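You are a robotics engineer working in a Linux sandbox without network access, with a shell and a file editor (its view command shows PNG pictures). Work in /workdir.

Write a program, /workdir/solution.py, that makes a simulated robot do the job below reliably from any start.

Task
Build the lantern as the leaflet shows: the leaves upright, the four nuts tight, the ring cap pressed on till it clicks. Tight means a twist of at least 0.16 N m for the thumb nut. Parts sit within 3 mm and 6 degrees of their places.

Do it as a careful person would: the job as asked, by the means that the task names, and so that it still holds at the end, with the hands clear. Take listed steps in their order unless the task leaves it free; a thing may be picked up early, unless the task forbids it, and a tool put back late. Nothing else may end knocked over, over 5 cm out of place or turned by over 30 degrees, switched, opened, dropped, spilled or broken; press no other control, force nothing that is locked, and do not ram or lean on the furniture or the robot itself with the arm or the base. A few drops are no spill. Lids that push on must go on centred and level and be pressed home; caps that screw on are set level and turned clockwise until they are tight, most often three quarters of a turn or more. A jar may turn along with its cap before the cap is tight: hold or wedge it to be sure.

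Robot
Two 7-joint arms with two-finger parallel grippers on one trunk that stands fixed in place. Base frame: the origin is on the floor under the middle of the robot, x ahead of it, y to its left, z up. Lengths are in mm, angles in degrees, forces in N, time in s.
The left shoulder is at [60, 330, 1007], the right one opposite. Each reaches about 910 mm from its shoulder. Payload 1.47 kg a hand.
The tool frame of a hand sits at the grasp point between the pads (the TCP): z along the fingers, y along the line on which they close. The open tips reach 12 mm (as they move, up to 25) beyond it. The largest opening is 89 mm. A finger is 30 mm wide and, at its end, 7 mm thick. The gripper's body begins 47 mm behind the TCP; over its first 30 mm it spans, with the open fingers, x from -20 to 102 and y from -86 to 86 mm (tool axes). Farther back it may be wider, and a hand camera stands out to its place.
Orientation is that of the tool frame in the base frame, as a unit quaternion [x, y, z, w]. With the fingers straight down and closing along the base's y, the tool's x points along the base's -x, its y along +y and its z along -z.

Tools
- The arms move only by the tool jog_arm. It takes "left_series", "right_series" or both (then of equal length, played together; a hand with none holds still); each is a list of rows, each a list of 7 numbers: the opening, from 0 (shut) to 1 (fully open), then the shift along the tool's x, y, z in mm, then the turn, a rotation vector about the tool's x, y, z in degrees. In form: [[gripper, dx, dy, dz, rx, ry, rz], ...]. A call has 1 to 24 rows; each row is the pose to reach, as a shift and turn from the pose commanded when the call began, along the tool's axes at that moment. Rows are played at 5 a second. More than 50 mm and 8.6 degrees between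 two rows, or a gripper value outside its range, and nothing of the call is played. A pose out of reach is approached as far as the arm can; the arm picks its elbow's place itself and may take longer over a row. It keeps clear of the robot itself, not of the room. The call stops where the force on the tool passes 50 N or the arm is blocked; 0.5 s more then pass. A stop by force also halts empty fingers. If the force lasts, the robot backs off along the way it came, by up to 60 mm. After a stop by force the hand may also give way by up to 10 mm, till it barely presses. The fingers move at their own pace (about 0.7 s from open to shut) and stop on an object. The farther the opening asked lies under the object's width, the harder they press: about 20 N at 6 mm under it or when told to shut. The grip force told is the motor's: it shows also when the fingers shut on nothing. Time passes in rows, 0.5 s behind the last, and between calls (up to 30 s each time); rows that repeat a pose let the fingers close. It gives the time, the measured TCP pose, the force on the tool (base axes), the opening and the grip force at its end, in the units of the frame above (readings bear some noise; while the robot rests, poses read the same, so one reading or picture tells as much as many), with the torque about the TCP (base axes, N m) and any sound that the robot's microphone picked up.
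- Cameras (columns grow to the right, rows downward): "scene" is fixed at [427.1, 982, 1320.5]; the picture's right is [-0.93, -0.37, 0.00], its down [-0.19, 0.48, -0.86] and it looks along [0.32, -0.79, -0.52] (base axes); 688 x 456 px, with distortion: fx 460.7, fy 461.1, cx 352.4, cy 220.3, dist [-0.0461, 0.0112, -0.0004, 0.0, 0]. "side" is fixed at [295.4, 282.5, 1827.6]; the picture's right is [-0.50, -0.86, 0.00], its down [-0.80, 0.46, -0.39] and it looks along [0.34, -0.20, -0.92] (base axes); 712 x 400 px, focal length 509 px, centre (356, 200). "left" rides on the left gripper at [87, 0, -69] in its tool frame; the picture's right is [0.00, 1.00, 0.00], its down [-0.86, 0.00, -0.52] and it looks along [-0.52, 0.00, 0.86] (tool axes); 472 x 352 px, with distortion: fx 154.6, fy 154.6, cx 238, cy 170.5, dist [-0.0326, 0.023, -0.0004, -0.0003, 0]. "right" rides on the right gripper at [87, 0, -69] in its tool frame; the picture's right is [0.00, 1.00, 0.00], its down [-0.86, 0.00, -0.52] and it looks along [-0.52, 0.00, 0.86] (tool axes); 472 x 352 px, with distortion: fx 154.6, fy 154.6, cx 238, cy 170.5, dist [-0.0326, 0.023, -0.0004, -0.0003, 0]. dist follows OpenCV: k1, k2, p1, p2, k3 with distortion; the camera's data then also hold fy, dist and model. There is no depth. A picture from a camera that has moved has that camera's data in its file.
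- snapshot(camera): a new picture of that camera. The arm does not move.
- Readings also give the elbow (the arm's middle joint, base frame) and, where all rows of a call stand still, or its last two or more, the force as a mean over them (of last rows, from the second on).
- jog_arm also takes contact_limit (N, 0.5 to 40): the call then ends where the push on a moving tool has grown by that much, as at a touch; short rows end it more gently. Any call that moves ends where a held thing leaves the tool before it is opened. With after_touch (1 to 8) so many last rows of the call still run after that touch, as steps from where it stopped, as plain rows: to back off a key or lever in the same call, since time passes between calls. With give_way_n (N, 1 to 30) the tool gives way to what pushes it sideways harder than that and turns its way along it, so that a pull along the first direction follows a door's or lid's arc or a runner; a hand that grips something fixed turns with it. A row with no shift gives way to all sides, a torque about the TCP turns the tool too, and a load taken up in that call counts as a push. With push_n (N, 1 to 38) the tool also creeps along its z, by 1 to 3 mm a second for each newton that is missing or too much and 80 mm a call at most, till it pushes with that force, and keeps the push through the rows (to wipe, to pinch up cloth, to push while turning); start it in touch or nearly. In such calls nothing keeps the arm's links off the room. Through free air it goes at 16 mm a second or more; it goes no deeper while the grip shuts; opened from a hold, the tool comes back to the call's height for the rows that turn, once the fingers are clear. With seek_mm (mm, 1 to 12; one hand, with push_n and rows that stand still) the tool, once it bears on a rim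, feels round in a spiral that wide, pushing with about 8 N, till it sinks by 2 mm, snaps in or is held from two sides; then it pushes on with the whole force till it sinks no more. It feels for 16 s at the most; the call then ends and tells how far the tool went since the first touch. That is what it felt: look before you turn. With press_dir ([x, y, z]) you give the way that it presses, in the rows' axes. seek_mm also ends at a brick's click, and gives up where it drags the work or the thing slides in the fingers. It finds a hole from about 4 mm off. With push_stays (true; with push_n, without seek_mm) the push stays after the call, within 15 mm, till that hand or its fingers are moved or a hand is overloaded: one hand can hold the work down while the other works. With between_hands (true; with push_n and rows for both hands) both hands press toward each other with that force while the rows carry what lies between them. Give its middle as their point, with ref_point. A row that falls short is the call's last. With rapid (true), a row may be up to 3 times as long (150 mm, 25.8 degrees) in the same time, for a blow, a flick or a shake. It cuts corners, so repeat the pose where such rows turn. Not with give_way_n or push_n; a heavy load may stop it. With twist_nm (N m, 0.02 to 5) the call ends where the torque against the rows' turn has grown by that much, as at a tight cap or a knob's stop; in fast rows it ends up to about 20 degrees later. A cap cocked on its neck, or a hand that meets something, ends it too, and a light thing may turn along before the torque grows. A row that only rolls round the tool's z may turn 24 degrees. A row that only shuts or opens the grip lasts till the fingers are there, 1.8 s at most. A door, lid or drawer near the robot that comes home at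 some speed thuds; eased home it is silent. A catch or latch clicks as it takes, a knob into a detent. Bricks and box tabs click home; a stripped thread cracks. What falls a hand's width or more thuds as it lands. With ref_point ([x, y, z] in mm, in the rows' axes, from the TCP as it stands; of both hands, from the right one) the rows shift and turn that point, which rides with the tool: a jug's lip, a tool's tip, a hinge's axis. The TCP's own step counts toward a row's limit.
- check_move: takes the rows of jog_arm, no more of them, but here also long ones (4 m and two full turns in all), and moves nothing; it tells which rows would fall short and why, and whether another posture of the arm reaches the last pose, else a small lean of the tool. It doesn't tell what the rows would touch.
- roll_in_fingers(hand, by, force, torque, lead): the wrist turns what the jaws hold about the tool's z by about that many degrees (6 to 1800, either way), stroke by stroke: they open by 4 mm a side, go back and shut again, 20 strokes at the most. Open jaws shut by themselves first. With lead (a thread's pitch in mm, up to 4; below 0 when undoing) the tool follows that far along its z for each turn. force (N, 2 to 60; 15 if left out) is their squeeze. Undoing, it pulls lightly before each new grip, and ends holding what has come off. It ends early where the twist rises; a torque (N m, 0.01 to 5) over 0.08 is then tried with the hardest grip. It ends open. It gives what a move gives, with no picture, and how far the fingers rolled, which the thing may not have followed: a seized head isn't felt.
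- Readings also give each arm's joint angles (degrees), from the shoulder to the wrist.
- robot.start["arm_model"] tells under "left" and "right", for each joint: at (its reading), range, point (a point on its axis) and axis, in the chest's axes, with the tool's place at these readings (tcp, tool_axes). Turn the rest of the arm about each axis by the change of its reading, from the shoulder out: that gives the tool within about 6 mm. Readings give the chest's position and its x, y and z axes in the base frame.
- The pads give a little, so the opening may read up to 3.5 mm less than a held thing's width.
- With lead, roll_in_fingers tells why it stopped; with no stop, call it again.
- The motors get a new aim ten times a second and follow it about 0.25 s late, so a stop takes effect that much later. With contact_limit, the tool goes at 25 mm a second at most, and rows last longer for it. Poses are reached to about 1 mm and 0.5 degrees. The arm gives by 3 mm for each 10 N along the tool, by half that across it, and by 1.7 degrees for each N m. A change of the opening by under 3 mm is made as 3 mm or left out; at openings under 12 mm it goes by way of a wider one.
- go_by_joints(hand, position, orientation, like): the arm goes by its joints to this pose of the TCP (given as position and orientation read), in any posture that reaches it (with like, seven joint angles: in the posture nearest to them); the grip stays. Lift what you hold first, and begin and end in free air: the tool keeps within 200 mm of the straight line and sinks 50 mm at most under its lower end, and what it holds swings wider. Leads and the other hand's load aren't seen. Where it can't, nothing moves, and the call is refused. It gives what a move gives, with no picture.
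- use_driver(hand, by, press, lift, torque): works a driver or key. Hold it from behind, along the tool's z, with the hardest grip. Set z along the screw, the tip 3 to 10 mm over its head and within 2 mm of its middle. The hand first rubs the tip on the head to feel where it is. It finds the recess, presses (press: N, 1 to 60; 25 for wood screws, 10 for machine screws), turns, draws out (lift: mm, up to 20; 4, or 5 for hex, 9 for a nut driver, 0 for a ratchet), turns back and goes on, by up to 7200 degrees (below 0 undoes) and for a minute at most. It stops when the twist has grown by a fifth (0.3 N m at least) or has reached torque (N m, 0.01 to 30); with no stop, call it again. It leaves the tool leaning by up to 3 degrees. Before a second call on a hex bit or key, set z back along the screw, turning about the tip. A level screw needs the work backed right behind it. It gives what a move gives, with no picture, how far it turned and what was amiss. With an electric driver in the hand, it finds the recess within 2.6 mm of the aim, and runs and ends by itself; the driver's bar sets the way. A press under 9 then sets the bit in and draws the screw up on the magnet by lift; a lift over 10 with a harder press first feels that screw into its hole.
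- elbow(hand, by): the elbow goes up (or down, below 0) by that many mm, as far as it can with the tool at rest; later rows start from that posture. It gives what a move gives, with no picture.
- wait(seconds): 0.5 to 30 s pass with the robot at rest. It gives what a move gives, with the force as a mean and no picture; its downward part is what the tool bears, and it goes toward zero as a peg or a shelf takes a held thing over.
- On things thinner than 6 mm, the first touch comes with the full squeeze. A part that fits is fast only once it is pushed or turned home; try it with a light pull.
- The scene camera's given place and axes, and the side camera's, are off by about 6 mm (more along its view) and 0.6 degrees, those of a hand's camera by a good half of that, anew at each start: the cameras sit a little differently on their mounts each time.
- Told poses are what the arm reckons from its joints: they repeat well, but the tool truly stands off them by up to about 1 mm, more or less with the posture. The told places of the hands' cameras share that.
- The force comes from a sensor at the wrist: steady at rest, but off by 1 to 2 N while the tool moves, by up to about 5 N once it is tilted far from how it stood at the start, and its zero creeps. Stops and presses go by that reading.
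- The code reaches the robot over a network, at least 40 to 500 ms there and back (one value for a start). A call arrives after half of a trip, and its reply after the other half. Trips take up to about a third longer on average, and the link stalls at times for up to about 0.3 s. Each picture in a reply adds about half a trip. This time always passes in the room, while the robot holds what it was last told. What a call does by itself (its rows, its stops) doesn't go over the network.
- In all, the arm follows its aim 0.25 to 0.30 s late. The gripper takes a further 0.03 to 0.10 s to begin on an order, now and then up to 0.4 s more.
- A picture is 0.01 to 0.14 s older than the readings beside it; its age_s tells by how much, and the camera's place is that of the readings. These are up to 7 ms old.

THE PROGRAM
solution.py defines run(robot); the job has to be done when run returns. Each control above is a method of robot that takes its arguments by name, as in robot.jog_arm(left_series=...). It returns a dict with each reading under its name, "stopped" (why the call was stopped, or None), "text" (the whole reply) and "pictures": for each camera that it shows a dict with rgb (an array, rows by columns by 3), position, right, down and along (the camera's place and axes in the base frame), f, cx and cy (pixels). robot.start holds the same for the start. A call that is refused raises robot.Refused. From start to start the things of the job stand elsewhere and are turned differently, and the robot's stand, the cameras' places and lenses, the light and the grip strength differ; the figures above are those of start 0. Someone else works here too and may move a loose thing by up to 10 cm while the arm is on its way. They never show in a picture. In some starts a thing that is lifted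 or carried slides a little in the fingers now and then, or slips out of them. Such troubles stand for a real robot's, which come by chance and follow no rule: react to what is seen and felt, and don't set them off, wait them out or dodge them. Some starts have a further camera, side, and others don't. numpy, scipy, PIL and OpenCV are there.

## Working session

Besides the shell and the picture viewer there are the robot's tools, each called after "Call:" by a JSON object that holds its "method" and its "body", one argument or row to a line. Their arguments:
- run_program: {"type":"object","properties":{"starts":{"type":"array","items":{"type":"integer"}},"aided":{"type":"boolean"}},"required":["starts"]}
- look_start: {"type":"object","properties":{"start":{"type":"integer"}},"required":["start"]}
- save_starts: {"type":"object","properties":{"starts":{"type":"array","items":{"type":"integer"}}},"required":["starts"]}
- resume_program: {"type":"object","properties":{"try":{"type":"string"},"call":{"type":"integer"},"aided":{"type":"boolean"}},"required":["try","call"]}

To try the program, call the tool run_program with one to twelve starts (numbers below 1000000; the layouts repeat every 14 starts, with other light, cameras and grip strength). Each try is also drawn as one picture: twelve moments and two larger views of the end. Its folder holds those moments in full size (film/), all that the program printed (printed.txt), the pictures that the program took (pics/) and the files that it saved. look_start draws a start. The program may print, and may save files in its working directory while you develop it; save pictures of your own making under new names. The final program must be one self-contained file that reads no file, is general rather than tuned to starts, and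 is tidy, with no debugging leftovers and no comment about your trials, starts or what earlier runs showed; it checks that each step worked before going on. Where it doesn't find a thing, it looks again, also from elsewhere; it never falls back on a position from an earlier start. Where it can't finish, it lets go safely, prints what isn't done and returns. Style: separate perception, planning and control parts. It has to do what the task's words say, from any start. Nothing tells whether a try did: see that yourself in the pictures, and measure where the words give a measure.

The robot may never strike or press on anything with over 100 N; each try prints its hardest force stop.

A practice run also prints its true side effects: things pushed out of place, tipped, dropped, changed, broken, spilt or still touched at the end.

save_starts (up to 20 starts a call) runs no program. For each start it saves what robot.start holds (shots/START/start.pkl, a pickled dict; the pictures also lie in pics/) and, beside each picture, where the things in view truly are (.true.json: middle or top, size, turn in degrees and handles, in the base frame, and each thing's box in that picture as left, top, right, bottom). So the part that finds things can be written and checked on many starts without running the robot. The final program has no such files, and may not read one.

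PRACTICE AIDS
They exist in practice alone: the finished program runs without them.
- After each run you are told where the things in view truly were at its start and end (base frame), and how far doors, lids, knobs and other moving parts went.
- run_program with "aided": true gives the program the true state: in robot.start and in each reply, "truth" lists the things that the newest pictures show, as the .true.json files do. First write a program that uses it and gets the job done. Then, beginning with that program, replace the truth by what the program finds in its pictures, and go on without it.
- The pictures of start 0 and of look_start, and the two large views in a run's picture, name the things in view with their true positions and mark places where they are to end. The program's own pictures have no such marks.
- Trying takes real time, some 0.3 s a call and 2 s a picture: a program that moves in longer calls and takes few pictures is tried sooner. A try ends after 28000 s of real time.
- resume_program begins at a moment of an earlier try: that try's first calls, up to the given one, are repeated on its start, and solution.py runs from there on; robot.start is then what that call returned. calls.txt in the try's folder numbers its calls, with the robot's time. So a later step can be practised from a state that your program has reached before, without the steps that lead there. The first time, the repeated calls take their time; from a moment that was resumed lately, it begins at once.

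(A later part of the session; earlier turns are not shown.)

```bash
cd /workdir; cat src/50_control.py src/70_job.py
```

```text
# ======================================================================================
# Control: one hand
# ======================================================================================

class Trouble(Exception):
    """A step didn't go as planned."""


class Hand:
    """Moves one arm, and keeps its last readings, the pose that it was last told and what it holds."""

    def __init__(self, robot, side):
        self.robot, self.side, self.arm, self.camera = robot, side, Arm(robot.start, side), Camera(side)
        self.heard_snap = False
        self.read(robot.start)
        self.aim, self.opening, self.load, self.taken_from, self.tare = self.at, FULL_OPENING, None, None, 0.0
        self.mount = inverse(self.at) @ told_pose(robot.start["pictures"][side])

    def read(self, reply):
        reading = lambda name: np.array(reply[f"{self.side}_{name}"])
        self.at = pose(reading("position"), Rotation.from_quat(reading("orientation")).as_matrix())
        self.force, self.moment, self.width = reading("contact_force"), reading("moment"), float(reading("grip_width"))
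        self.joints = reading("joint angles")
        self.heard_snap |= any(line.startswith("heard") and ("snap" in line or "click" in line)
                               for line in reply["text"].splitlines())
        self.reply = reply  # dev
        return reply

    def holds(self, width):
        return max(width - 4.5, width / 2) < self.width < width + 3.5

    def unload(self):
        """From now on the load counts as standing where it is."""
        if self.load:
            self.load.pose, self.load.hand, self.load = self.at @ self.load.pose, None, None

    def play(self, poses, **options):
        """Go through the poses; gives the last reply, whose "stopped" tells if that ended early."""
        for first in range(0, len(poses), 24):
            batch, back = poses[first:first + 24], inverse(self.aim)
            rows = [[min(self.opening / FULL_OPENING, 1.0), *(back @ T)[:3, 3].tolist(), *turn_vector(back @ T).tolist()]
                    for T in batch]
            reply = self.read(self.robot.jog_arm(**{self.side + "_series": rows}, **options))
            self.aim = self.nearest_on_way(batch) if reply["stopped"] else batch[-1]
            if self.load and self.width < GRIPS[self.load.kind].width / 2:
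                show(self, 'LOST')  # dev
                raise Trouble(f"the {self.load.kind} has left the fingers")
            if reply["stopped"]:
                show(self, '  stopped')  # dev
                break
        return reply

    def steps(self, goals, step):
        poses = [self.aim]
        for goal in goals:
            poses += self.arm.blend(poses[-1], goal, step)
        return poses[1:]

    def nearest_on_way(self, goals):
        """After a stop the arm is told the pose on its way that it has got to."""
        return min(self.steps(goals, 0.3), key=lambda T: distance(T, self.at) + 0.5 * angle_between(T, self.at))

    def move(self, *goals, step=42.0):
        """Go through free air and come to rest."""
        reply = self.play(self.steps(goals, step) + [goals[-1]])
        if distance(self.at, self.aim) > 2: show(self, '  off')  # dev
        if reply["stopped"] or distance(self.at, goals[-1]) > 10:
            show(self, 'move failed')  # dev
            self.aim = self.at
            raise Trouble(f"the {self.side} hand didn't get where it was sent ({reply['stopped']})")

    def trim(self):
        """At rest in free air, the hand stands where it was told: forget what error has crept into the aim."""
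        if distance(self.at, self.aim) > 0.7:
            self.aim = pose(self.at[:3, 3], self.aim[:3, :3])

    def ease(self, *goals):
        """Go slowly through what should be free air, and back off from a touch."""
        start = self.aim
        reply = self.play(self.steps(goals, 5.0) + [goals[-1]], contact_limit=5.0)
        if reply["stopped"] or distance(self.at, goals[-1]) > 8:
            self.move(start, step=15)
            raise Trouble(f"the {self.side} hand met something on its way")
        self.trim()

    def press(self, goal):
        """Aim at a pose close by, and rest there till the force reads steady."""
        return self.play(self.steps([goal], 2.0) + [goal, goal])

    def set_fingers(self, opening):
        self.opening = opening
        self.play([self.aim])

    def rest(self):
        """Stand still for a moment; gives the weight that hangs on the hand since it was last tared."""
        self.read(self.robot.wait(seconds=0.5))
        return self.tare - self.force[2]

    def swing_to(self, goal):
        """Go by the joints, into the posture that all other moves start from."""
        self.read(self.robot.go_by_joints(hand=self.side, position=goal[:3, 3].tolist(),
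                                          orientation=Rotation.from_matrix(goal[:3, :3]).as_quat().tolist(),
                                          like=self.arm.posture(goal).tolist()))
        self.aim = self.at

    def roll(self, angle, torque):
        """Screw on what the fingers are round. Tells how far they rolled and whether the torque was reached."""
        reply = self.read(self.robot.roll_in_fingers(hand=self.side, by=angle, force=15, torque=torque, lead=THREAD_PITCH))
        self.aim, self.opening = self.at, self.width
        show(self, '  roll')  # dev
        if reply["stopped"] and "twist" not in reply["stopped"]:
            raise Trouble(f"the nut doesn't turn as it should ({reply['stopped']})")
        return reply["fingers rolled"], "torque asked" in (reply["stopped"] or "")

    def unwind(self):
        """Bring the last joint back to mid-range, the way round that it came."""
        twist = -self.arm.axes[0][2] * self.joints[6]
        count = int(abs(twist) / 20) + 1
        self.play([self.aim @ upright(0, 0, 0, twist * k / count) for k in range(1, count + 1)])


# ======================================================================================
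# Control: both hands in the scene
# ======================================================================================

class Rig:
    """Takes the hands to places among the things, and takes pictures from there."""

    def __init__(self, robot, scene):
        self.robot, self.scene, self.surveys = robot, scene, 0
        self.hands = [Hand(robot, side) for side in ("right", "left")]
        self.arms = [hand.arm for hand in self.hands]

    def other(self, hand):
        return self.hands[1 - self.hands.index(hand)]

    def space(self, *without):
        things = [thing for thing in self.scene.things() if not thing.hand and thing not in without]
        return Space(things, self.scene.table, {hand.arm: hand.aim for hand in self.hands})

    def planning_space(self, *without):
        """The space as it is for a hand that works while the other is parked."""
        things = [thing for thing in self.scene.things() if thing not in without]
        return Space(things, self.scene.table, {arm: arm.park for arm in self.arms})

    def route(self, hand, goal, berths=(20,)):
        load = hand.load and (hand.load.shape, hand.load.pose)
        return self.space().route(hand.arm, hand.aim, goal, hand.width if load else hand.opening, load, berths)

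    def travel(self, hand, goal):
        route = self.route(hand, goal, (20, 10, 2))
        if not route:
            raise Trouble(f"there is no free way for the {hand.side} hand")
        hand.move(*route[0])
        hand.trim()
        if distance(hand.aim, goal) > 4:
            hand.ease(*route[1])

    def park(self, hand):
        if distance(hand.aim, hand.arm.park) > 3:
            self.travel(hand, hand.arm.park)
            hand.swing_to(hand.arm.park)

    def go_alone(self, hand, goal):
        self.park(self.other(hand))
        self.travel(hand, goal)

    def look(self, hand):
        reply = self.robot.snapshot(camera=hand.side)
        picture = reply["pictures"][hand.side]
        tools = {each.side: each.at for each in self.hands}
        tools[hand.side] = told_pose(picture) @ inverse(hand.mount)
        view = View(hand.camera, picture, tools, {each.side: each.width for each in self.hands})
        view.reply = reply  # dev
        return view

    def survey(self):
        """Views of the whole table, from both hands; they start and end parked."""
        views = []
        for hand in self.hands:
            hand.opening = FULL_OPENING
            for T in survey_poses(hand.arm, self.scene.top(), self.surveys):
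                hand.move(T)
                views.append(self.look(hand))
            hand.move(hand.arm.park)
            hand.swing_to(hand.arm.park)
        self.surveys += 1
        return views

    def look_round(self, target, count, hands, asides=(130, 190, 260)):
        """Views of a place from sides that lie as far apart as these hands can get."""
        views, azimuths = [], []
        space = self.space() if len(hands) == 1 else self.planning_space()
        options = [(hand, *option) for hand in hands for option in lookouts(hand.arm, hand.mount, space, target, asides)]
        while options and len(views) < count:
            spread = lambda azimuth: min([abs(wrap(azimuth - used)) for used in azimuths] or [abs(wrap(azimuth - 180))])
            hand, azimuth, _, T = options.pop(np.argmax([min(spread(option[1]), 110) - 0.3 * option[2] for option in options]))
            if len(hands) > 1:
                self.park(self.other(hand))
            if self.route(hand, T):
                self.travel(hand, T)
                views.append(self.look(hand))
                azimuths.append(azimuth)
        return views

    def post_watcher(self, holder, target, elsewhere=False):
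        """Bring the other hand to where it sees the holder's load from the side, or past the fingers if
        they cover that side; if asked, to `elsewhere` than it is. Gives that hand, or None."""
        watcher, facing = self.other(holder), heading_of(holder.aim)
        best_sine = 0.6 if GRIPS[holder.load.kind].tip_height < 10 else 0.95
        merit = lambda azimuth, aside, _: -abs(abs(np.sin(np.radians(azimuth - facing))) - best_sine) - aside / 300
        options = lookouts(watcher.arm, watcher.mount, self.space(), target, (200, 240, 280, 330))
        options = [option for option in options if not elsewhere or distance(option[2], watcher.aim) > 80]
        for azimuth, aside, T in sorted(options, key=lambda option: -merit(*option))[:6]:
            if self.route(watcher, T):
                log('  watcher', azimuth, aside, 'facing %.0f' % facing)  # dev
                self.travel(watcher, T)
                return watcher
        log('  NO WATCHER')  # dev
        return None


# ======================================================================================
# The job
# ======================================================================================

ATTEMPTS = 6
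WORTH_A_TOW = 20.0


class Job:
    """The leaflet's steps, each tried anew after a fresh look if it fails."""

    def __init__(self, robot):
        self.robot, self.scene = robot, Scene()
        self.rig = Rig(robot, self.scene)
        self.handling = Handling(self.rig)
        self.survey, self.studied = [], set()

    def build(self):
        for hand in self.rig.hands:
            hand.swing_to(hand.arm.park)
        self.persist(self.bring_base_in)
        for kind in SEATS:
            while self.scene.open_seats[kind]:
                self.persist(self.fit_one, kind)
        self.clear_hands()

    def persist(self, step, *arguments):
        for attempts_left in reversed(range(ATTEMPTS)):
            try:
                checkpoint(self, step.__name__, arguments)  # dev
                if not self.survey:
                    self.take_stock()
                return step(*arguments)
            except (Trouble, self.robot.Refused) as trouble:
                log('TROUBLE', repr(trouble))  # dev
                self.survey = []
                if not attempts_left:
                    raise

    def take_stock(self):
        """Find the lantern and all parts that are still needed, looking from elsewhere while one is lacking."""
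        self.clear_hands()
        scene, views = self.scene, []
        for _ in range(3):
            views += self.rig.survey()
            scene.update(views)
            if scene.lantern and not any(scene.lacking(kind) for kind in SEATS):
                break
        if not scene.lantern:
            raise Trouble("the base isn't to be found")
        self.survey, self.studied = views, set()
        log('STOCK', 'base', p6(scene.lantern.pose), {k: scene.lacking(k) for k in SEATS if scene.lacking(k)}, 't', self.rig.hands[1].reply['t'])  # dev
        stock_log(self, views)  # dev

    def study(self, kind):
        """Take a closer look at the posts or the panes: where just they stand, and where the grooves are."""
        parts, scenery = self.scene.supply(kind), self.scene.things()
        middle = np.array([*np.mean([part.xy for part in parts], 0), TABLE + 70])
        views = self.survey + self.rig.look_round(middle, 3, self.rig.hands)
        fit(views, {part: FREEDOM[kind] for part in parts}, scenery, (2, 1.5), {view: ARM_SLACK for view in views})
        leads = [orient_post(views, post, scenery) for post in parts if kind == "post"]
        log('  leads', np.array(leads))  # dev
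        self.studied.add(kind)

    def bring_base_in(self):
        """Draw the base to where the hands reach all of its seats, unless it stands there already."""
        scene, arms = self.scene, self.rig.arms
        for tows_made in range(4):
            racked = {kind: [part.pose[:3, 3] for part in scene.supply(kind) or [scene.lantern]] for kind in RACKED}
            suppliers = {kind: min(arms, key=lambda arm: arm.range_to(racked[kind]).max()) for kind in RACKED}
            small = [part for part in scene.loose if part.kind in SMALL]
            now = site_cost(scene.lantern.pose, arms, suppliers, scene.table)
            tows = plan_tows(scene.lantern, arms, suppliers, self.rig.planning_space(scene.lantern, *small), small)
            log('SITE', now, 'best', tows and tows[0][0], len(tows))  # dev
            if now < np.inf and (tows_made or not tows or now < tows[0][0] + WORTH_A_TOW):
                return
            grips = ((tow, plan_rod_grip(arms, self.rig.planning_space(), scene.lantern, tow)) for _, tow in tows[:40])
            tow, grip = next((pair for pair in grips if pair[1]), (None, None))
            if not tow:
                break
            for part in tow.in_the_way(small):
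                plan = plan_aside(Planner(arms, self.rig.planning_space(part), part), tow.room)
                if not plan:
                    raise Trouble(f"there is no room to put the {part.kind} aside")
                self.handling.carry(plan)
            self.handling.tow(*grip, tow)
            self.take_stock()
        raise Trouble("the base can't be brought within reach")

    def fit_one(self, kind):
        """Mount one more part of a kind, by way of a spot on the table if one grip won't do."""
        scene, fitting = self.scene, FITTINGS[kind]
        if not scene.supply(kind):
            raise Trouble(f"no {kind} is to be found")
        if kind in RACKED and kind not in self.studied:
            self.study(kind)
        for relays_made in range(3):
            planners = [Planner(self.rig.arms, self.rig.planning_space(part), part) for part in scene.supply(kind)]
            goals = [scene.lantern.pose @ seat for seat in scene.open_seats[kind]]
            i, j, plan = pair_up(planners, goals, fitting)
            relay = None if plan and relays_made else plan_relay(planners[i], goals[j], fitting, plan)
            if relay:
                self.handling.carry(relay)
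            elif plan:
                seat, hand = inverse(scene.lantern.pose) @ plan.goal, self.handling.pick(plan)
                self.handling.mount(hand, seat)
                return self.rig.park(hand)
        raise Trouble(f"there is no way to bring the {kind} to its place")

    def clear_hands(self):
        """Put back what is still held, and park both hands."""
        for hand in self.rig.hands:
            hand.rest()
            if hand.load and hand.width < GRIPS[hand.load.kind].width / 2:
                self.scene.loose.remove(hand.load)
                hand.load = None
        for hand in self.rig.hands:
            if hand.load:
                self.handling.put_back(hand)
        for hand in self.rig.hands:
            self.rig.park(hand)

    def left_to_do(self):
        return ", ".join(f"{len(seats)} x {kind}" for kind, seats in self.scene.open_seats.items() if seats)


def run(robot):
    job = Job(robot)
    try:
        job.build()
        print("The lantern is built.")
    except (Trouble, robot.Refused) as trouble:
        print(f"Stopped: {trouble}. Not mounted: {job.left_to_do()}.")
        try:
            job.clear_hands()
        except (Trouble, robot.Refused) as trouble:
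            print(f"The hands aren't clear: {trouble}.")
```

```bash
cd /workdir; cat src/60_skills.py; cat dev/hooks.py dev/build.sh dev/sum.py dev/ed.py
```

```text
# ======================================================================================
# Control: taking, setting down and fitting parts
# ======================================================================================

NUT_TORQUES = (0.25, 0.25, 0.25, 0.25, 0.2)
CAP_FORCE = 18.0
HEAVIER_THAN_A_PART = 1.5
NOTABLE_SLIDE = 2.0


def search_pattern(pitch=1.3):
    """Shifts round a point, the nearest first."""
    rings = ((1, range(0, 360, 60)), (np.sqrt(3), range(30, 360, 60)), (2.3, range(0, 360, 60)))
    return [radius * pitch * direction(heading) for radius, headings in rings for heading in headings]


def sink(hand, goal, entry):
    """Go straight down to a little below `goal`, slowly where a touch is likely. Gives the height over `goal`
    at which the load bears on something, or None."""
    heights = [hand.aim[2, 3] - goal[2, 3]]
    while heights[-1] > -10:
        slow = heights[-1] < 9 or -3 < heights[-1] - entry < 8
        heights.append(heights[-1] - (1.2 if slow else 5.0))
    if not hand.play([raised(goal, height) for height in heights], contact_limit=3.0)["stopped"]:
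        return None
    hand.press(raised(goal, hand.at[2, 3] - goal[2, 3] - 2.0))
    return hand.at[2, 3] - goal[2, 3]


def feel_slide(hand, goal, fitting):
    """Touch the entry with the load, beside its seat. Gives how much lower the load hangs than was thought."""
    beside = (hand.aim @ hand.load.pose @ hand.load.own_axes())[:3, :2] @ fitting.aside
    entry = shifted(goal, (*beside[:2], fitting.entry))
    hand.press(raised(entry, hand.aim[2, 3] - entry[2, 3]))
    free = hand.force
    for _ in range(4):
        slide = sink(hand, entry, 0)
        log('  feel', slide and round(slide, 1), hand.force - free)  # dev
        if slide is None or hand.force[2] > free[2] + 1.5:
            break
    hand.move(raised(hand.aim, 6), raised(entry, max(slide or 0, 0) + 12), step=4)
    return slide


def lower(hand, goal, fitting, probes):
    """Bring the load down till it rests on the seat that the tool's pose `goal` stands for. Where it is held up,
    it follows the slant that it bears on, or else tries up to `probes` places round about. Tells whether it sits."""
    goal = raised(goal, fitting.rests_at)
    hand.press(raised(goal, hand.aim[2, 3] - goal[2, 3]))
    free, pattern, offset, followed = hand.force, search_pattern()[:probes], np.zeros(3), 0
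    while True:
        height = sink(hand, shifted(goal, offset), fitting.entry - fitting.rests_at)
        if height is None:
            return False
        push = hand.force - free
        sideways = np.hypot(push[0], push[1])
        log('  lower h %.1f' % height, 'push', push, 'offset', offset)  # dev
        if sideways > 0.45 * max(push[2], 0) + 0.6 and followed < (3 if height < fitting.play else 10):
            offset, followed = offset + np.clip(0.2 * sideways, 0.5, 1.0) * unit(push * (1, 1, 0)), followed + 1
        elif push[2] < 1.5 and followed < 10:
            followed += 1
            continue
        elif height < fitting.play:
            return True
        elif pattern:
            offset = pattern.pop(0)
        else:
            return False
        hand.move(raised(hand.aim, 5), raised(shifted(goal, offset), height + 3), step=3)


def tighten(hand):
    """Screw the nut between the fingers down till it is tight. Gives the number of turns that this took."""
    rolled = 0
    for torque in NUT_TORQUES:
        angle, tight = hand.roll(1200, torque)
        rolled += angle
        if tight:
            log('  tight', torque, 'rolled', rolled)  # dev
            return rolled / 360
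    raise Trouble("the nut doesn't get tight")


def click_on(hand, goal):
    """Press the cap down till it snaps on. If no snap was heard, a light pull tells whether it holds."""
    while not hand.heard_snap and hand.force[2] < CAP_FORCE and hand.aim[2, 3] > goal[2, 3] - 20:
        hand.press(raised(hand.aim, -2))
        show(hand, '  press %.1f' % (hand.at[2, 3] - goal[2, 3]))  # dev
    if hand.heard_snap:
        return True
    hand.press(raised(hand.at, 3))
    show(hand, '  pull')  # dev
    return hand.force[2] < -2.5


class Handling:
    """What the hands do with the parts."""

    def __init__(self, rig):
        self.rig, self.scene = rig, rig.scene

    def grasp(self, arm, part, hold):
        """Look at a part once more from close by, and shut the fingers on it. Gives the hand."""
        hand, grip = self.rig.hands[self.rig.arms.index(arm)], GRIPS[part.kind]
        hand.opening = grip.opening
        self.rig.go_alone(hand, raised(part.pose @ hold, look_height(part)))
        view = self.rig.look(hand)
        keep(self, 'pre_' + part.kind, [view], part)  # dev
        if not confirm([view], part, self.scene.things(), SEEN_FROM_THE_GRIP[part.kind], (6, 3, 1.5, 1.5)):
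            raise Trouble(f"the {part.kind} isn't where it was")
        goal = part.pose @ hold
        hand.ease(raised(goal, hand.aim[2, 3] - goal[2, 3]), goal)
        hand.tare -= hand.rest()
        hand.set_fingers(0)
        show(hand, '  shut')  # dev
        if not hand.holds(grip.width):
            self.let_go(hand, grip, look_height(part))
            raise Trouble(f"the fingers missed the {part.kind}")
        return hand

    def pick(self, plan):
        """Take a part and lift it a little. If its rack comes along, put that down and work the part loose."""
        part = plan.part
        log('PICK', part.kind, part.xy, plan.arm.side, 'cost %.0f' % plan.cost, 'head %.0f -> %.0f' % (heading_of(part.pose @ plan.hold), heading_of(plan.goal @ plan.hold)), 'tilt %.0f' % (180 - lean_of(plan.hold)), 'to', plan.goal[:3, 3])  # dev
        hand, grip = self.grasp(plan.arm, part, plan.hold), GRIPS[part.kind]
        hand.load, hand.taken_from, start = part, part.pose, hand.aim
        part.pose, part.hand = inverse(plan.hold), hand.side
        for _ in range(3):
            hand.move(raised(start, grip.lift), step=8)
            weight = hand.rest()
            log('  weight', part.kind, '%.2f' % weight)  # dev
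            if weight < HEAVIER_THAN_A_PART or part.kind not in RACKED:
                return hand
            hand.move(start, step=4)
            hand.move(*(start @ part.pose @ upright(s, s, 0, 2 * s) @ plan.hold for s in (1, -1, 0.5, -0.5, 0)), step=1)
        self.let_go(hand, grip, look_height(part))
        raise Trouble(f"the {part.kind} is stuck in what it stands in")

    def let_go(self, hand, grip, rise):
        """Open the fingers and go straight up."""
        hand.unload()
        hand.play([pose(hand.at[:3, 3], hand.aim[:3, :3])])
        hand.set_fingers(grip.opening)
        hand.move(hand.arm.within_reach(raised(hand.aim, rise)), step=20)

    def set_down(self, hand, where):
        """Stand the load on the table at the pose `where`."""
        part, goal = hand.load, where @ inverse(hand.load.pose)
        self.rig.go_alone(hand, raised(goal, ON_THE_TABLE.rise))
        if not lower(hand, goal, ON_THE_TABLE, 0):
            raise Trouble(f"the {part.kind} doesn't come to stand on the table")
        show(hand, '  set down %.1f' % (hand.at[2, 3] - goal[2, 3]))  # dev
        self.let_go(hand, GRIPS[part.kind], look_height(part))
        part.pose = pose((*part.xy, TABLE), where[:3, :3])

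    def put_back(self, hand):
        """Stand the load on a free spot of the table; a pane goes back into its rack."""
        part, where = hand.load, hand.taken_from
        self.rig.park(self.rig.other(hand))
        if part.kind != "pane":
            for spot in itertools.islice(plan_set_down(hand.arm, self.rig.space(), part, where[:2, 3]), 8):
                if self.rig.route(hand, raised(spot @ inverse(part.pose), ON_THE_TABLE.rise)):
                    return self.set_down(hand, spot)
            raise Trouble(f"there is no room to set the {part.kind} down")
        self.rig.travel(hand, hand.arm.within_reach(raised(where @ inverse(part.pose), IN_THE_RACK.rise)))
        goal = where @ inverse(part.pose)
        if not lower(hand, goal, IN_THE_RACK, 18):
            hand.move(raised(goal, IN_THE_RACK.rise), step=8)
            raise Trouble("the pane doesn't go back into its rack")
        self.let_go(hand, GRIPS["pane"], look_height(part))
        part.pose = where

    def carry(self, plan):
        self.set_down(self.pick(plan), plan.goal)

    def tow(self, arm, hold, tow):
        """Lift the base a little by one rod and draw it along the table."""
        base, grip = self.scene.lantern, GRIPS["base"]
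        log('TOW', p6(base.pose), 'to', [p6(T) for T in tow.sites], arm.side, 'tilt %.0f' % (180 - lean_of(hold)))  # dev
        hand = self.grasp(arm, base, hold)
        start, way = hand.aim, (tow.end - apply(base.pose, tow.rod)) * (1, 1, 0)
        try:
            hand.move(raised(start, grip.lift), step=2)
            show(hand, '  lifted')  # dev
            hand.move(raised(shifted(start, way), grip.lift), step=8)
            show(hand, '  towed')  # dev
        finally:
            base.pose = towed(base.pose, tow.rod, apply(hand.at @ inverse(hold), tow.rod), np.mean(TRAILER_LENGTHS))
            hand.play(hand.steps([raised(hand.aim, start[2, 3] - hand.aim[2, 3])], 2))
            self.let_go(hand, grip, 70)

    def tool_at(self, load, seat):
        """The tool's pose with its load on a seat of the lantern. A nut is screwed on with the tool upright."""
        T = self.scene.lantern.pose @ seat @ inverse(load.pose)
        if load.kind == "nut":
            T = tool_pose((0, 0, 0), heading_of(T))
            T = shifted(T, (self.scene.lantern.pose @ seat)[:3, 3] - apply(T, load.pose[:3, 3]))
        return T

    def line_up(self, hand, watcher, seat, height, shaken=False):
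        """Bring the load to a height over its seat, and see just how it sits in the fingers and where the
        lantern stands. Gives how well the pictures bear the load out."""
        hand.ease(hand.arm.within_reach(raised(self.tool_at(hand.load, seat), height)))
        own, watching = self.rig.look(hand), [self.rig.look(watcher)] if watcher else []
        keep(self, 'gauge_' + hand.load.kind, [own] + watching, hand.load)  # dev
        load_backing, lantern_backing = self.scene.gauge(own, watching, hand.load, shaken)
        if lantern_backing < 0.4 and watcher:
            raise Trouble("the lantern isn't where it was")
        return load_backing

    def approach(self, hand, watcher, seat):
        """Line the load up over its seat by sight, and find by touch whether it has slid in the fingers."""
        part, fitting, as_taken = hand.load, FITTINGS[hand.load.kind], hand.load.pose
        hover, close = hover_height(part, fitting), fitting.entry + GRIPS[part.kind].depth + 8
        for height in (hover, close) if hover > close + 40 else (hover,):
            backing = self.line_up(hand, watcher, seat, height)
        if fitting.aside:
            slide = feel_slide(hand, self.tool_at(part, seat), fitting)
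            if slide is None:
                raise Trouble(f"the {part.kind} meets nothing where its seat should be")
            part.pose = (as_taken if slide > NOTABLE_SLIDE else part.pose) @ pose(-slide * UP)
            if slide > NOTABLE_SLIDE:
                backing = self.line_up(hand, watcher, seat, fitting.entry + 16, shaken=True)
        if backing < 0.2:
            raise Trouble(f"the {part.kind} doesn't sit in the fingers as it should")

    def seat_load(self, hand, seat):
        """Bring the load down on a seat of the lantern, with the other hand watching.
        Gives the tool's pose for the seat, and the watcher."""
        part, fitting = hand.load, FITTINGS[hand.load.kind]
        self.rig.go_alone(hand, hand.arm.within_reach(raised(self.tool_at(part, seat), hover_height(part, fitting))))
        target = raised(self.scene.lantern.pose @ seat, fitting.entry + part.shape.height / 4)[:3, 3]
        watcher = self.rig.post_watcher(hand, target)
        self.approach(hand, watcher, seat)
        for attempt, probes in enumerate((6, 18)):
            if attempt:
                watcher = self.rig.post_watcher(hand, target, elsewhere=True) or watcher
                self.line_up(hand, watcher, seat, fitting.entry + 16, shaken=True)
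            goal = self.tool_at(part, seat)
            hand.ease(raised(goal, min(hand.aim[2, 3] - goal[2, 3], fitting.entry + 14)))
            if lower(hand, goal, fitting, probes):
                return goal, watcher
            hand.move(raised(hand.aim, goal[2, 3] + fitting.entry + 16 - hand.aim[2, 3]), step=8)
        raise Trouble(f"the {part.kind} doesn't go into its place")

    def mount(self, hand, seat):
        """Fit the load on a seat of the lantern, and see that it is fast or stays there."""
        part, hand.heard_snap = hand.load, False
        goal, watcher = self.seat_load(hand, seat)
        grip, rise = GRIPS[part.kind], look_height(part)
        if part.kind == "nut":
            self.rig.park(self.rig.other(hand))
            hand.unload()
            try:
                done = tighten(hand) * THREAD_PITCH > FITTINGS["nut"].rests_at - 2
            finally:
                self.let_go(hand, grip, rise)
                hand.unwind()
        elif part.kind == "cap":
            if not click_on(hand, goal):
                hand.move(raised(goal, FITTINGS["cap"].rise), step=8)
                raise Trouble("the cap doesn't click on")
            self.let_go(hand, grip, rise)
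            done = True
        else:
            self.let_go(hand, grip, rise)
            views = [self.rig.look(each) for each in (hand, watcher) if each]
            keep(self, 'done_' + part.kind, views, part, seat)  # dev
            done = self.scene.seen_on_seat(views, part, seat)
        if not done:
            raise Trouble(f"the {part.kind} isn't fast in its place")
        log('MOUNTED', part.kind, 't', hand.reply['t'])  # dev
        self.scene.add_to_lantern(part, seat)


import pickle, time, sys, copyreg, io, traceback
np.set_printoptions(precision=2,suppress=True,linewidth=250)
LOG=open('log.txt','w') if not globals().get('OFFLINE') else sys.stdout
QUIET=[False]
def log(*a):
    if not QUIET[0]: print(*a,file=LOG,flush=True)
def show(h,tag=''):
    extra=[l[:200] for l in h.reply['text'].split('\n') if not l.startswith(('left_','right_','t:','chest','left joints','right joints'))]
    log(tag,h.side[0],'t',h.reply['t'],h.at[:3,3],'d',h.at[:3,3]-h.aim[:3,3],'F',h.force,'M',h.moment,'w',h.width,*extra)
def p6(T): return np.r_[T[:3,3],turn_vector(T)]
NM={'lantern base':'base','lantern roof':'roof','corner post':'post','thumb nut':'nut','candle dish':'dish','lantern candle':'candle','ring cap':'cap','leaf pane':'pane'}
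def truth_of(replies,kind,near):
    ts=[t for r in replies for t in r.get('truth',[]) if NM.get(t['name'])==kind]
    return min(ts,key=lambda t:np.linalg.norm(np.array(t['centre'])-near),default=None)
def tline(replies,part,T):
    c=apply(T,(0,0,part.shape.height/2 if part.kind!='base' else 81.5)); t=truth_of(replies,part.kind,c)
    if not t: return '%s ?'%part.kind
    per={'base':90,'roof':90,'post':360,'pane':180,'cap':180}.get(part.kind)
    return '%s est-true %s yaw %s tilt %s foot %s'%(part.kind,(c-t['centre'])[:3 if part.kind!='base' else 2].round(1),per and round(wrap(yaw_of(T)-t['yaw'],per),1),t['tilt'],t['foot_top_z'][0])
class _P(pickle.Pickler):
    """Pickles the program's own classes by name, and leaves out the robot."""
    def persistent_id(self,o):
        if isinstance(o,type) and globals().get(o.__name__) is o and o.__module__==Part.__module__: return ('class',o.__name__)
        if o is self.robot: return ('robot',)
class _U(pickle.Unpickler):
    def persistent_load(self,k): return globals()[k[1]] if k[0]=='class' else self.robot
def dump(o,path,robot):
    p=_P(open(path,'wb'),2); p.robot=robot or object(); p.dump(o)
def undump(path,robot=None):
    u=_U(open(path,'rb')); u.robot=robot; return u.load()
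COUNT=[0,0]
def keep(hd,tag,views,part,seat=None):
    COUNT[0]+=1; rs=[v.reply for v in views]
    dump(dict(scene=hd.scene,part=part,seat=seat,views=[(v.camera,v.reply['pictures'][v.camera.name],v.tools,v.openings) for v in views],truth=[r.get('truth') for r in rs]),'v%03d_%s.pkl'%(COUNT[0],tag),hd.rig.robot)
    T=hd.scene.lantern.pose@seat if seat is not None else part.pose_in(views[0].tools)
    log('  v%03d'%COUNT[0],tag,*([tline(rs,part,T)]+([tline(rs,hd.scene.lantern,hd.scene.lantern.pose)] if tag[:3]!='pre' else []) if 'truth' in rs[0] else []))
def stock_log(job,views):
    COUNT[0]+=1; rs=[v.reply for v in views]
    dump(dict(scene=job.scene,views=[(v.camera,v.reply['pictures'][v.camera.name],v.tools,v.openings) for v in views]),'v%03d_stock.pkl'%COUNT[0],job.robot)
    if 'truth' in rs[0]: log('  v%03d'%COUNT[0],' | '.join(tline(rs,p,p.pose).replace('est-true ','').split(' tilt')[0].replace(' yaw None','') for p in [job.scene.lantern]+job.scene.loose))
def checkpoint(job,name,args):
    COUNT[1]+=1; t=job.robot.wait(seconds=0.5)['t']
    for h in job.rig.hands: h.reply={k:v for k,v in h.reply.items() if k not in ('pictures','truth')}
    for v in job.survey: v.maps={}
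    sv=job.survey; job.survey=[(v.camera,v.reply['pictures'][v.camera.name],v.tools,v.openings) for v in sv] if len(job.studied)<2 and job.scene.open_seats['pane'] else sv and [None]
    dump(job,'c%02d.pkl'%COUNT[1],job.robot); job.survey=sv; log('== c%02d'%COUNT[1],name,args,'t',t)
_run=run
def run(robot):
    try: _run(robot)
    except Exception: log(traceback.format_exc()); raise
#!/bin/bash
# dev: sources + hooks (+ extra file); final: sources without the "# dev" lines
cd /workdir
if [ "$1" = final ]; then cat src/[0-9]*.py | grep -v '  # dev$' > solution.py
else cat src/[0-9]*.py dev/hooks.py $2 > solution.py; fi
python3 -m py_compile solution.py && wc -l solution.py
"""One line per run: the steps, with what was unusual."""
import re,sys,glob
num=lambda s:[float(x) for x in re.findall(r'-?\d+\.?\d*(?:e-?\d+)?',s)]
runs=[r.split('/')[-1] for a in sys.argv[1:] for r in sorted(glob.glob(f'/workdir/runs/{a}*' if '_' not in a else f'/workdir/runs/{a}'))]
for run in runs:
    cur='# '+run; v=''
    for l in open(f'/workdir/runs/{run}/log.txt'):
        l=l.rstrip(); w=l.split()
        if not w: continue
        if l.startswith('=='): tag=w[1]
        elif w[0]=='PICK':
            m=re.search(r'\] (\w)\w+ cost (\d+).*tilt (\d+)',l); cur+=' |%s%s%s'%(w[1][:3],m[1].upper(),m[3] if m[3]!='0' else '')
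        elif re.match(r'  v\d+ ',l): v=w[0]
        elif w[0]=='gauge':
            p=num(l[l.index('part'):l.index('base')]); s=num(l[l.index('sup'):])
            if w[1]!='0' and (abs(p[2])>3 or abs(p[4])>1.2) or abs(p[0])>3 or s[0]<0.42 or s[1]<0.52: cur+=' %s:g%s(%.0f,%.0f,%.0f°|%.0f,%.0f)'%(v,w[1],p[0],p[2],p[4],s[0]*100,s[1]*100)
        elif w[0]=='lower': cur+=' %d'%round(float(w[2]))+('s' if (lambda p:(p[0]**2+p[1]**2)**.5>0.45*max(p[2],0)+0.6)(num(l[l.index('push'):])) else '')
        elif w[0]=='on_seat' and float(w[-1])<0.35: cur+=' %s:seen%s'%(v,w[-1])
        elif w[0]=='set' : cur+='v'
        elif w[0]=='tight': cur+=' T%.0f'%(float(w[3])/100)+('' if w[1]=='0.25' else '!'+w[1])
        elif w[0]=='press' and 'heard' in l: cur+=' snap'+w[1]
        elif w[0]=='TROUBLE': cur+=' !!(%s %s %s)'%(tag,v,l[8:90])
        elif w[0]=='off': cur+='' if 'TOW' in cur[-9:] or max(map(abs,num(l[l.index(' d ['):])[:3]))<3 else ' !off'
        elif w[0] in('LOST','NO','move','pull','Traceback'): cur+=' !'+re.sub(r'\s+',' ',l.strip())[:70]
        elif w[0]=='STOCK' and '{}' not in l: cur+=' STOCK'+l[l.index('{'):]
        elif w[0]=='TOW': cur+=' |TOW'+w[-3][0].upper()+w[-1]
        elif w[0]=='confirm' and float(w[-1])<0.5: cur+=' ?%s%s'%(w[1],w[-1])
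        elif w[0]=='leads' and min(num(l) or [1])<0.5: cur+=' '+l.strip()
        elif 'heard' in l: cur+=' ['+l[l.index('heard'):][:30]+']'
    print(cur)
def sub(path, *pairs):
    path='/workdir/src/'+path if path[0]!='/' else path
    s=open(path).read()
    for a,b in pairs:
        assert s.count(a)==1,(path,s.count(a),a)
        s=s.replace(a,b)
    open(path,'w').write(s)
def cut(path,a,b,new):
    path='/workdir/src/'+path if path[0]!='/' else path
    s=open(path).read(); i=s.index(a); j=s.index(b,i) if b else len(s); open(path,'w').write(s[:i]+new+s[j:])
```

```bash
cd /workdir; cat dev/drops.py; cat dev/e_drop.py; cat dev/gv.py; grep -H -A1 -B3 LOST runs/01[2-6]*/log.txt | cut -c1-220 | grep -v TROUBLE | head -70; ls runs/016_start29 runs/016_start25 | grep stock
```

```text
exec(open('/workdir/dev/load.py').read())
QUIET[0]=True
def drops(s):
    d=undump(f'/workdir/runs/017_start{s}/drops.pkl'); d['views']=[View(*v) for v in d['views']]; d['close']=[[View(*v) for v in c] for c in d['close']]
    d['true']=[]; sc=d['scene']
    for t in d['truth']:
        k=NM.get(t['name'])
        if k and k!='base' and not any(p.kind==k and np.linalg.norm(apply(p.pose,(0,0,p.shape.height/2))-t['centre'])<12 for p in sc.loose) and not any(u['name']==t['name'] and np.linalg.norm(np.subtract(u['centre'],t['centre']))<5 for u in d['true']): d['true'].append(t)
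    return d
def around_px(v,c,half=55,k=2,parts=(),scenery=()):
    im=overlay(v,list(parts),scenery,k); u=(v.project(np.array([c]))[0][0]*k).astype(int)
    im=cv2.copyMakeBorder(im,900,900,900,900,0); return im[900+u[1]-half*k:900+u[1]+half*k,900+u[0]-half*k:900+u[0]+half*k].copy()
def best_view(vs,c):
    ok=[v for v in vs if v.project(np.array([c]),30)[1][0] and v.sees(np.array([c]),v.obstacles([]))[0]]
    return min(ok or vs,key=lambda v:np.linalg.norm(v.pose[:3,3]-c))
if __name__=='__main__':
    ims=[]
    for s in (42,44,47,51,52):
        d=drops(s); vs=d['views']+sum(d['close'],[])
        for t in d['true']:
            if t['centre'][2]<700: continue
            im=around_px(best_view(vs,t['centre']),t['centre'],45); cv2.putText(im,'%d %s %d z%d'%(s,NM[t['name']],t['tilt'],t['centre'][2]-740),(2,12),0,0.45,(255,0,0),1); ims.append(im)
    tile(ims,9)

def drop_on_way(hand,route,frac):
    poses=hand.steps(route,42.0); k=int(np.clip(frac*len(poses),1,len(poses)-1))
    hand.play(poses[:max(k-3,0)]) if k>3 else None
    batch=poses[max(k-3,0):k+2]; back=inverse(hand.aim); n=min(k,3); op=GRIPS[hand.load.kind].opening
    rows=[[0 if i<n else op/FULL_OPENING,*(back@T)[:3,3].tolist(),*turn_vector(back@T).tolist()] for i,T in enumerate(batch)]
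    hand.read(hand.robot.jog_arm(**{hand.side+'_series':rows})); hand.aim=hand.at; hand.opening=op
def run(robot):
    job=Job(robot); rig,sc,hd=job.rig,job.scene,job.handling; rng=np.random.default_rng(int(abs(robot.start['left_position'][0])*10))
    try:
        for hand in rig.hands: hand.swing_to(hand.arm.park)
        job.take_stock(); lost=[]
        for kind in ('post','pane','nut','candle','cap','dish','post','pane','nut','nut'):
            try:
                f=FITTINGS[kind]; plan=None
                for part in sc.supply(kind):
                    pl=Planner(rig.arms,rig.planning_space(part),part)
                    for _ in range(12):
                        plan=plan or pl.carry(upright(rng.uniform(560,640),rng.uniform(-100,250),TABLE+215,rng.uniform(0,360)),Fitting(0,10,90))
                    if plan: break
                if not plan: continue
                hand=hd.pick(plan); route=rig.route(hand,hand.arm.within_reach(plan.goal@plan.hold),(10,2))[0]
                far=[i for i,T in enumerate(route) if np.linalg.norm((T-hand.aim)[:2,3])>15]
                hand.move(*route[:far[0]]); drop_on_way(hand,route[far[0]:],rng.uniform(0.15,0.8))
                log('DROP',kind,hand.at[:3,3]); lost.append((kind,hand.at[:3,3])); sc.loose.remove(hand.load); hand.load=None; rig.park(hand)
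            except Trouble as e:
                log('TROUBLE',kind,e)
                for h in rig.hands:
                    if h.load: sc.loose.remove(h.load); h.load=None
                job.clear_hands()
        views=rig.survey(); T={}
        pack=lambda vs:[(v.camera,v.reply['pictures'][v.camera.name],v.tools,v.openings) for v in vs]
        close=[rig.look_round(np.array([*xyz[:2],TABLE+20]),3,rig.hands) for k,xyz in lost]
        job.clear_hands()
        tr={tuple(np.round(t['centre'],-1))+(t['name'],):t for v in views+sum(close,[]) for t in v.reply['truth']}
        dump(dict(scene=sc,views=pack(views),close=[pack(c) for c in close],lost=lost,truth=list(tr.values())),'drops.pkl',robot)
    except Exception: log(traceback.format_exc()); raise
"""gv.py run:n ... : crops of the gauge views with the fitted outline; 'raw' as first argument leaves the outline out."""
exec(open('/workdir/dev/load.py').read())
QUIET[0]=True
def crop(v,parts,scenery,centre,half=(80,110),k=3):
    im=overlay(v,parts,scenery,k); u=(v.project(np.array([centre]))[0][0]*k).astype(int)
    im=cv2.copyMakeBorder(im,600,600,600,600,0); return im[600+u[1]-half[1]*k:600+u[1]+half[1]*k,600+u[0]-half[0]*k:600+u[0]+half[0]*k]
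def vload(a):
    run,n=a.split(':'); run=run.replace('/','_start'); return load_views(glob.glob(f'/workdir/runs/{run}/v{int(n):03d}_*')[0])
if __name__=='__main__':
    ims=[]; raw=sys.argv[1]=='raw'
    for a in sys.argv[1+raw:]:
        d=vload(a); sc,vs,p=d['scene'],d['views'],d['part']
        if p.hand: sc.gauge(vs[0],vs[1:],p,GRIPS[p.kind].depth)
        for v in vs: ims.append(crop(v,[] if raw else [p,sc.lantern],sc.things(),apply(p.pose_in(v.tools),(0,0,p.shape.height*0.4)),(70,80),3))
    tile(ims,min(4,len(ims)))
runs/013_start1/log.txt-  v007 pre_dish dish est-true [0.4 0.4 0. ] yaw None tilt 0 foot 740.0
runs/013_start1/log.txt-  confirm dish [616.24 603.3  740.    -0.    -0.     0.  ] moved [-0.13 -0.15  0.  ] sup 0.94
runs/013_start1/log.txt-  shut l t 421.3 [616.4 603.3 769.1] d [ 0.16 -0.   -0.34] F [-0.2 -0.4  2.9] M [0.05 0.05 0.  ] w 53.8
runs/013_start1/log.txt:LOST l t 424.6 [616.2 602.8 882.9] d [0. 0. 0.] F [ 0.1 -0.3 -0.2] M [0.03 0.03 0.  ] w 0.0 stopped in row 4 (left hand): the held thing left the tool; the commanded pose is now the measured one
--
runs/015_start15/log.txt-  v050 pre_cap cap est-true [ 0.7 -0.8  0.5] yaw 1.7 tilt 0 foot 740.0
runs/015_start15/log.txt-  confirm cap [551.79 499.78 740.     0.     0.    62.27] moved [0.05 0.54 0.  ] sup 0.73
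runs/015_start15/log.txt-  shut l t 2149.6 [551.8 499.8 765. ] d [0.01 0.02 0.11] F [-0.8 -0.5 -1.8] M [ 0.07 -0.18  0.  ] w 48.0
runs/015_start15/log.txt:LOST l t 2152.8 [551.4 499.5 888.6] d [-0.39 -0.28  0.14] F [-0.8 -0.7 -2.6] M [ 0.09 -0.15  0.  ] w 0.0 stopped in row 5 (left hand): the held thing left the tool; the commanded pose is now the 
--
runs/015_start4/log.txt-  v020 pre_post post est-true [-0.   0.3  0.4] yaw -0.5 tilt 0 foot 746.0
runs/015_start4/log.txt-  confirm post [ 689.58 -394.72  746.     -0.03    0.05   98.38] moved [-0.61 -0.1  -0.  ] sup 0.80
runs/015_start4/log.txt-  shut r t 619.9 [ 689.5 -394.3  860. ] d [-0.1   0.31  0.09] F [ 0.5 -0.1  0.6] M [-0.03  0.08 -0.01] w 24.0
runs/015_start4/log.txt:LOST r t 625.8 [ 620.2 -246.6 1053.4] d [-0.19  0.12 -0.53] F [0.6 0.  0.4] M [-0.01  0.09 -0.02] w 0.0 heard: thud stopped in row 17 (right hand): the held thing left the tool; the commanded pose
--
runs/016_start14/log.txt-  v039 pre_roof roof est-true [ 0.3 -0.6  0. ] yaw 0.2 tilt 0 foot 740.0
runs/016_start14/log.txt-  confirm roof [ 638.16 -131.74  740.     -0.     -0.     87.12] moved [-0.14 -0.14  0.  ] sup 0.84
runs/016_start14/log.txt-  shut r t 1108.7 [ 635.9 -132.3  802.1] d [ 0.18 -0.04  0.27] F [-0.9  0.1  0.1] M [-0.05 -0.13  0.02] w 36.1
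runs/016_start14/log.txt:LOST r t 1112.0 [ 636.3 -132.1  916.4] d [ 0.58  0.16 -0.03] F [-1.5  0.1  0.1] M [-0.01 -0.2  -0.01] w 0.0 stopped in row 5 (right hand): the held thing left the tool; the commanded pose is now 
--
runs/016_start14/log.txt-  v050 pre_nut nut est-true [ 0.8 -0.3 -0.5] yaw None tilt 0 foot 740.0
runs/016_start14/log.txt-  confirm nut [861.06 218.75 740.    -0.     0.     0.  ] moved [ 0.23  0.03 -0.  ] sup 0.55
runs/016_start14/log.txt-  shut l t 1987.6 [851.5 221.3 772.8] d [ 0.08 -0.04  0.2 ] F [ 0.   0.2 -0.7] M [-0.01 -0.08 -0.01] w 23.5
runs/016_start14/log.txt:LOST l t 1991.8 [846.3 216.1 971.8] d [ 0.2  -0.42 -0.8 ] F [ 0.1 -0.4 -1.2] M [ 0.03 -0.06  0.02] w 0.0 heard: thud stopped in row 9 (left hand): the held thing left the tool; the commanded pose
--
runs/016_start14/log.txt-  v052 pre_nut nut est-true [ 0.9  0.2 -0.5] yaw None tilt 0 foot 740.0
runs/016_start14/log.txt-  confirm nut [860.13 218.85 740.     0.     0.     0.  ] moved [ 0.25  0.66 -0.  ] sup 0.65
runs/016_start14/log.txt-  shut l t 2069.1 [850.1 221.2 772.4] d [-0.39 -0.23 -0.2 ] F [ 0.3  0.2 -0.4] M [-0.02  0.01 -0.03] w 24.0
runs/016_start14/log.txt:LOST l t 2070.8 [850.3 221.1 796.9] d [-0.19 -0.33 -0.1 ] F [ 0.3 -0.1 -0.6] M [ 0.    0.01 -0.01] w 0.0 stopped in row 5 (left hand): the held thing left the tool; the commanded pose is now the 
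--
runs/016_start25/log.txt-  v020 pre_post post est-true [ 1.6 -0.9  0.4] yaw -0.2 tilt 0 foot 746.0
runs/016_start25/log.txt-  confirm post [ 531.54 -159.97  746.     -0.07    0.22   99.12] moved [-0.02  0.05  0.  ] sup 0.94
runs/016_start25/log.txt-  shut r t 612.6 [ 530.9 -159.9  861.7] d [-0.03 -0.19  0.36] F [0.2 0.9 0.7] M [-0.02  0.03 -0.02] w 24.1
runs/016_start25/log.txt:LOST r t 615.3 [ 530.9 -160.6  939. ] d [-0.03 -0.89  0.14] F [0.4 0.2 0.1] M [-0.04  0.04 -0.01] w 0.0 stopped in row 3 (right hand): the held thing left the tool; the commanded pose is now the 
--
runs/016_start29/log.txt-  v029 pre_pane pane est-true [ 2.4 -0.2  0.4] yaw -0.2 tilt 1 foot 746.0
runs/016_start29/log.txt-  confirm pane [744.31 420.85 746.     0.91   0.02   3.09] moved [-0.06  1.4   0.  ] sup 0.83
runs/016_start29/log.txt-  shut l t 1018.9 [743.8 419.3 856.3] d [ 0.1 -0.2  0. ] F [0.1 0.9 1. ] M [-0.25 -0.02 -0.07] w 2.9
runs/016_start29/log.txt:LOST l t 1022.7 [743.3 419.2 987.2] d [-0.4 -0.3 -0. ] F [-0.5  1.   1.3] M [-0.16 -0.08 -0.03] w 0.0 stopped in row 5 (left hand): the held thing left the tool; the commanded pose is now the mea
v001_stock.pkl
v005_stock.pkl
v008_stock.pkl
v021_stock.pkl
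v030_stock.pkl
v034_stock.pkl
v035_stock.pkl
v036_stock.pkl
v001_stock.pkl
v004_stock.pkl
v008_stock.pkl
v030_stock.pkl
v041_stock.pkl
v042_stock.pkl
v043_stock.pkl
```

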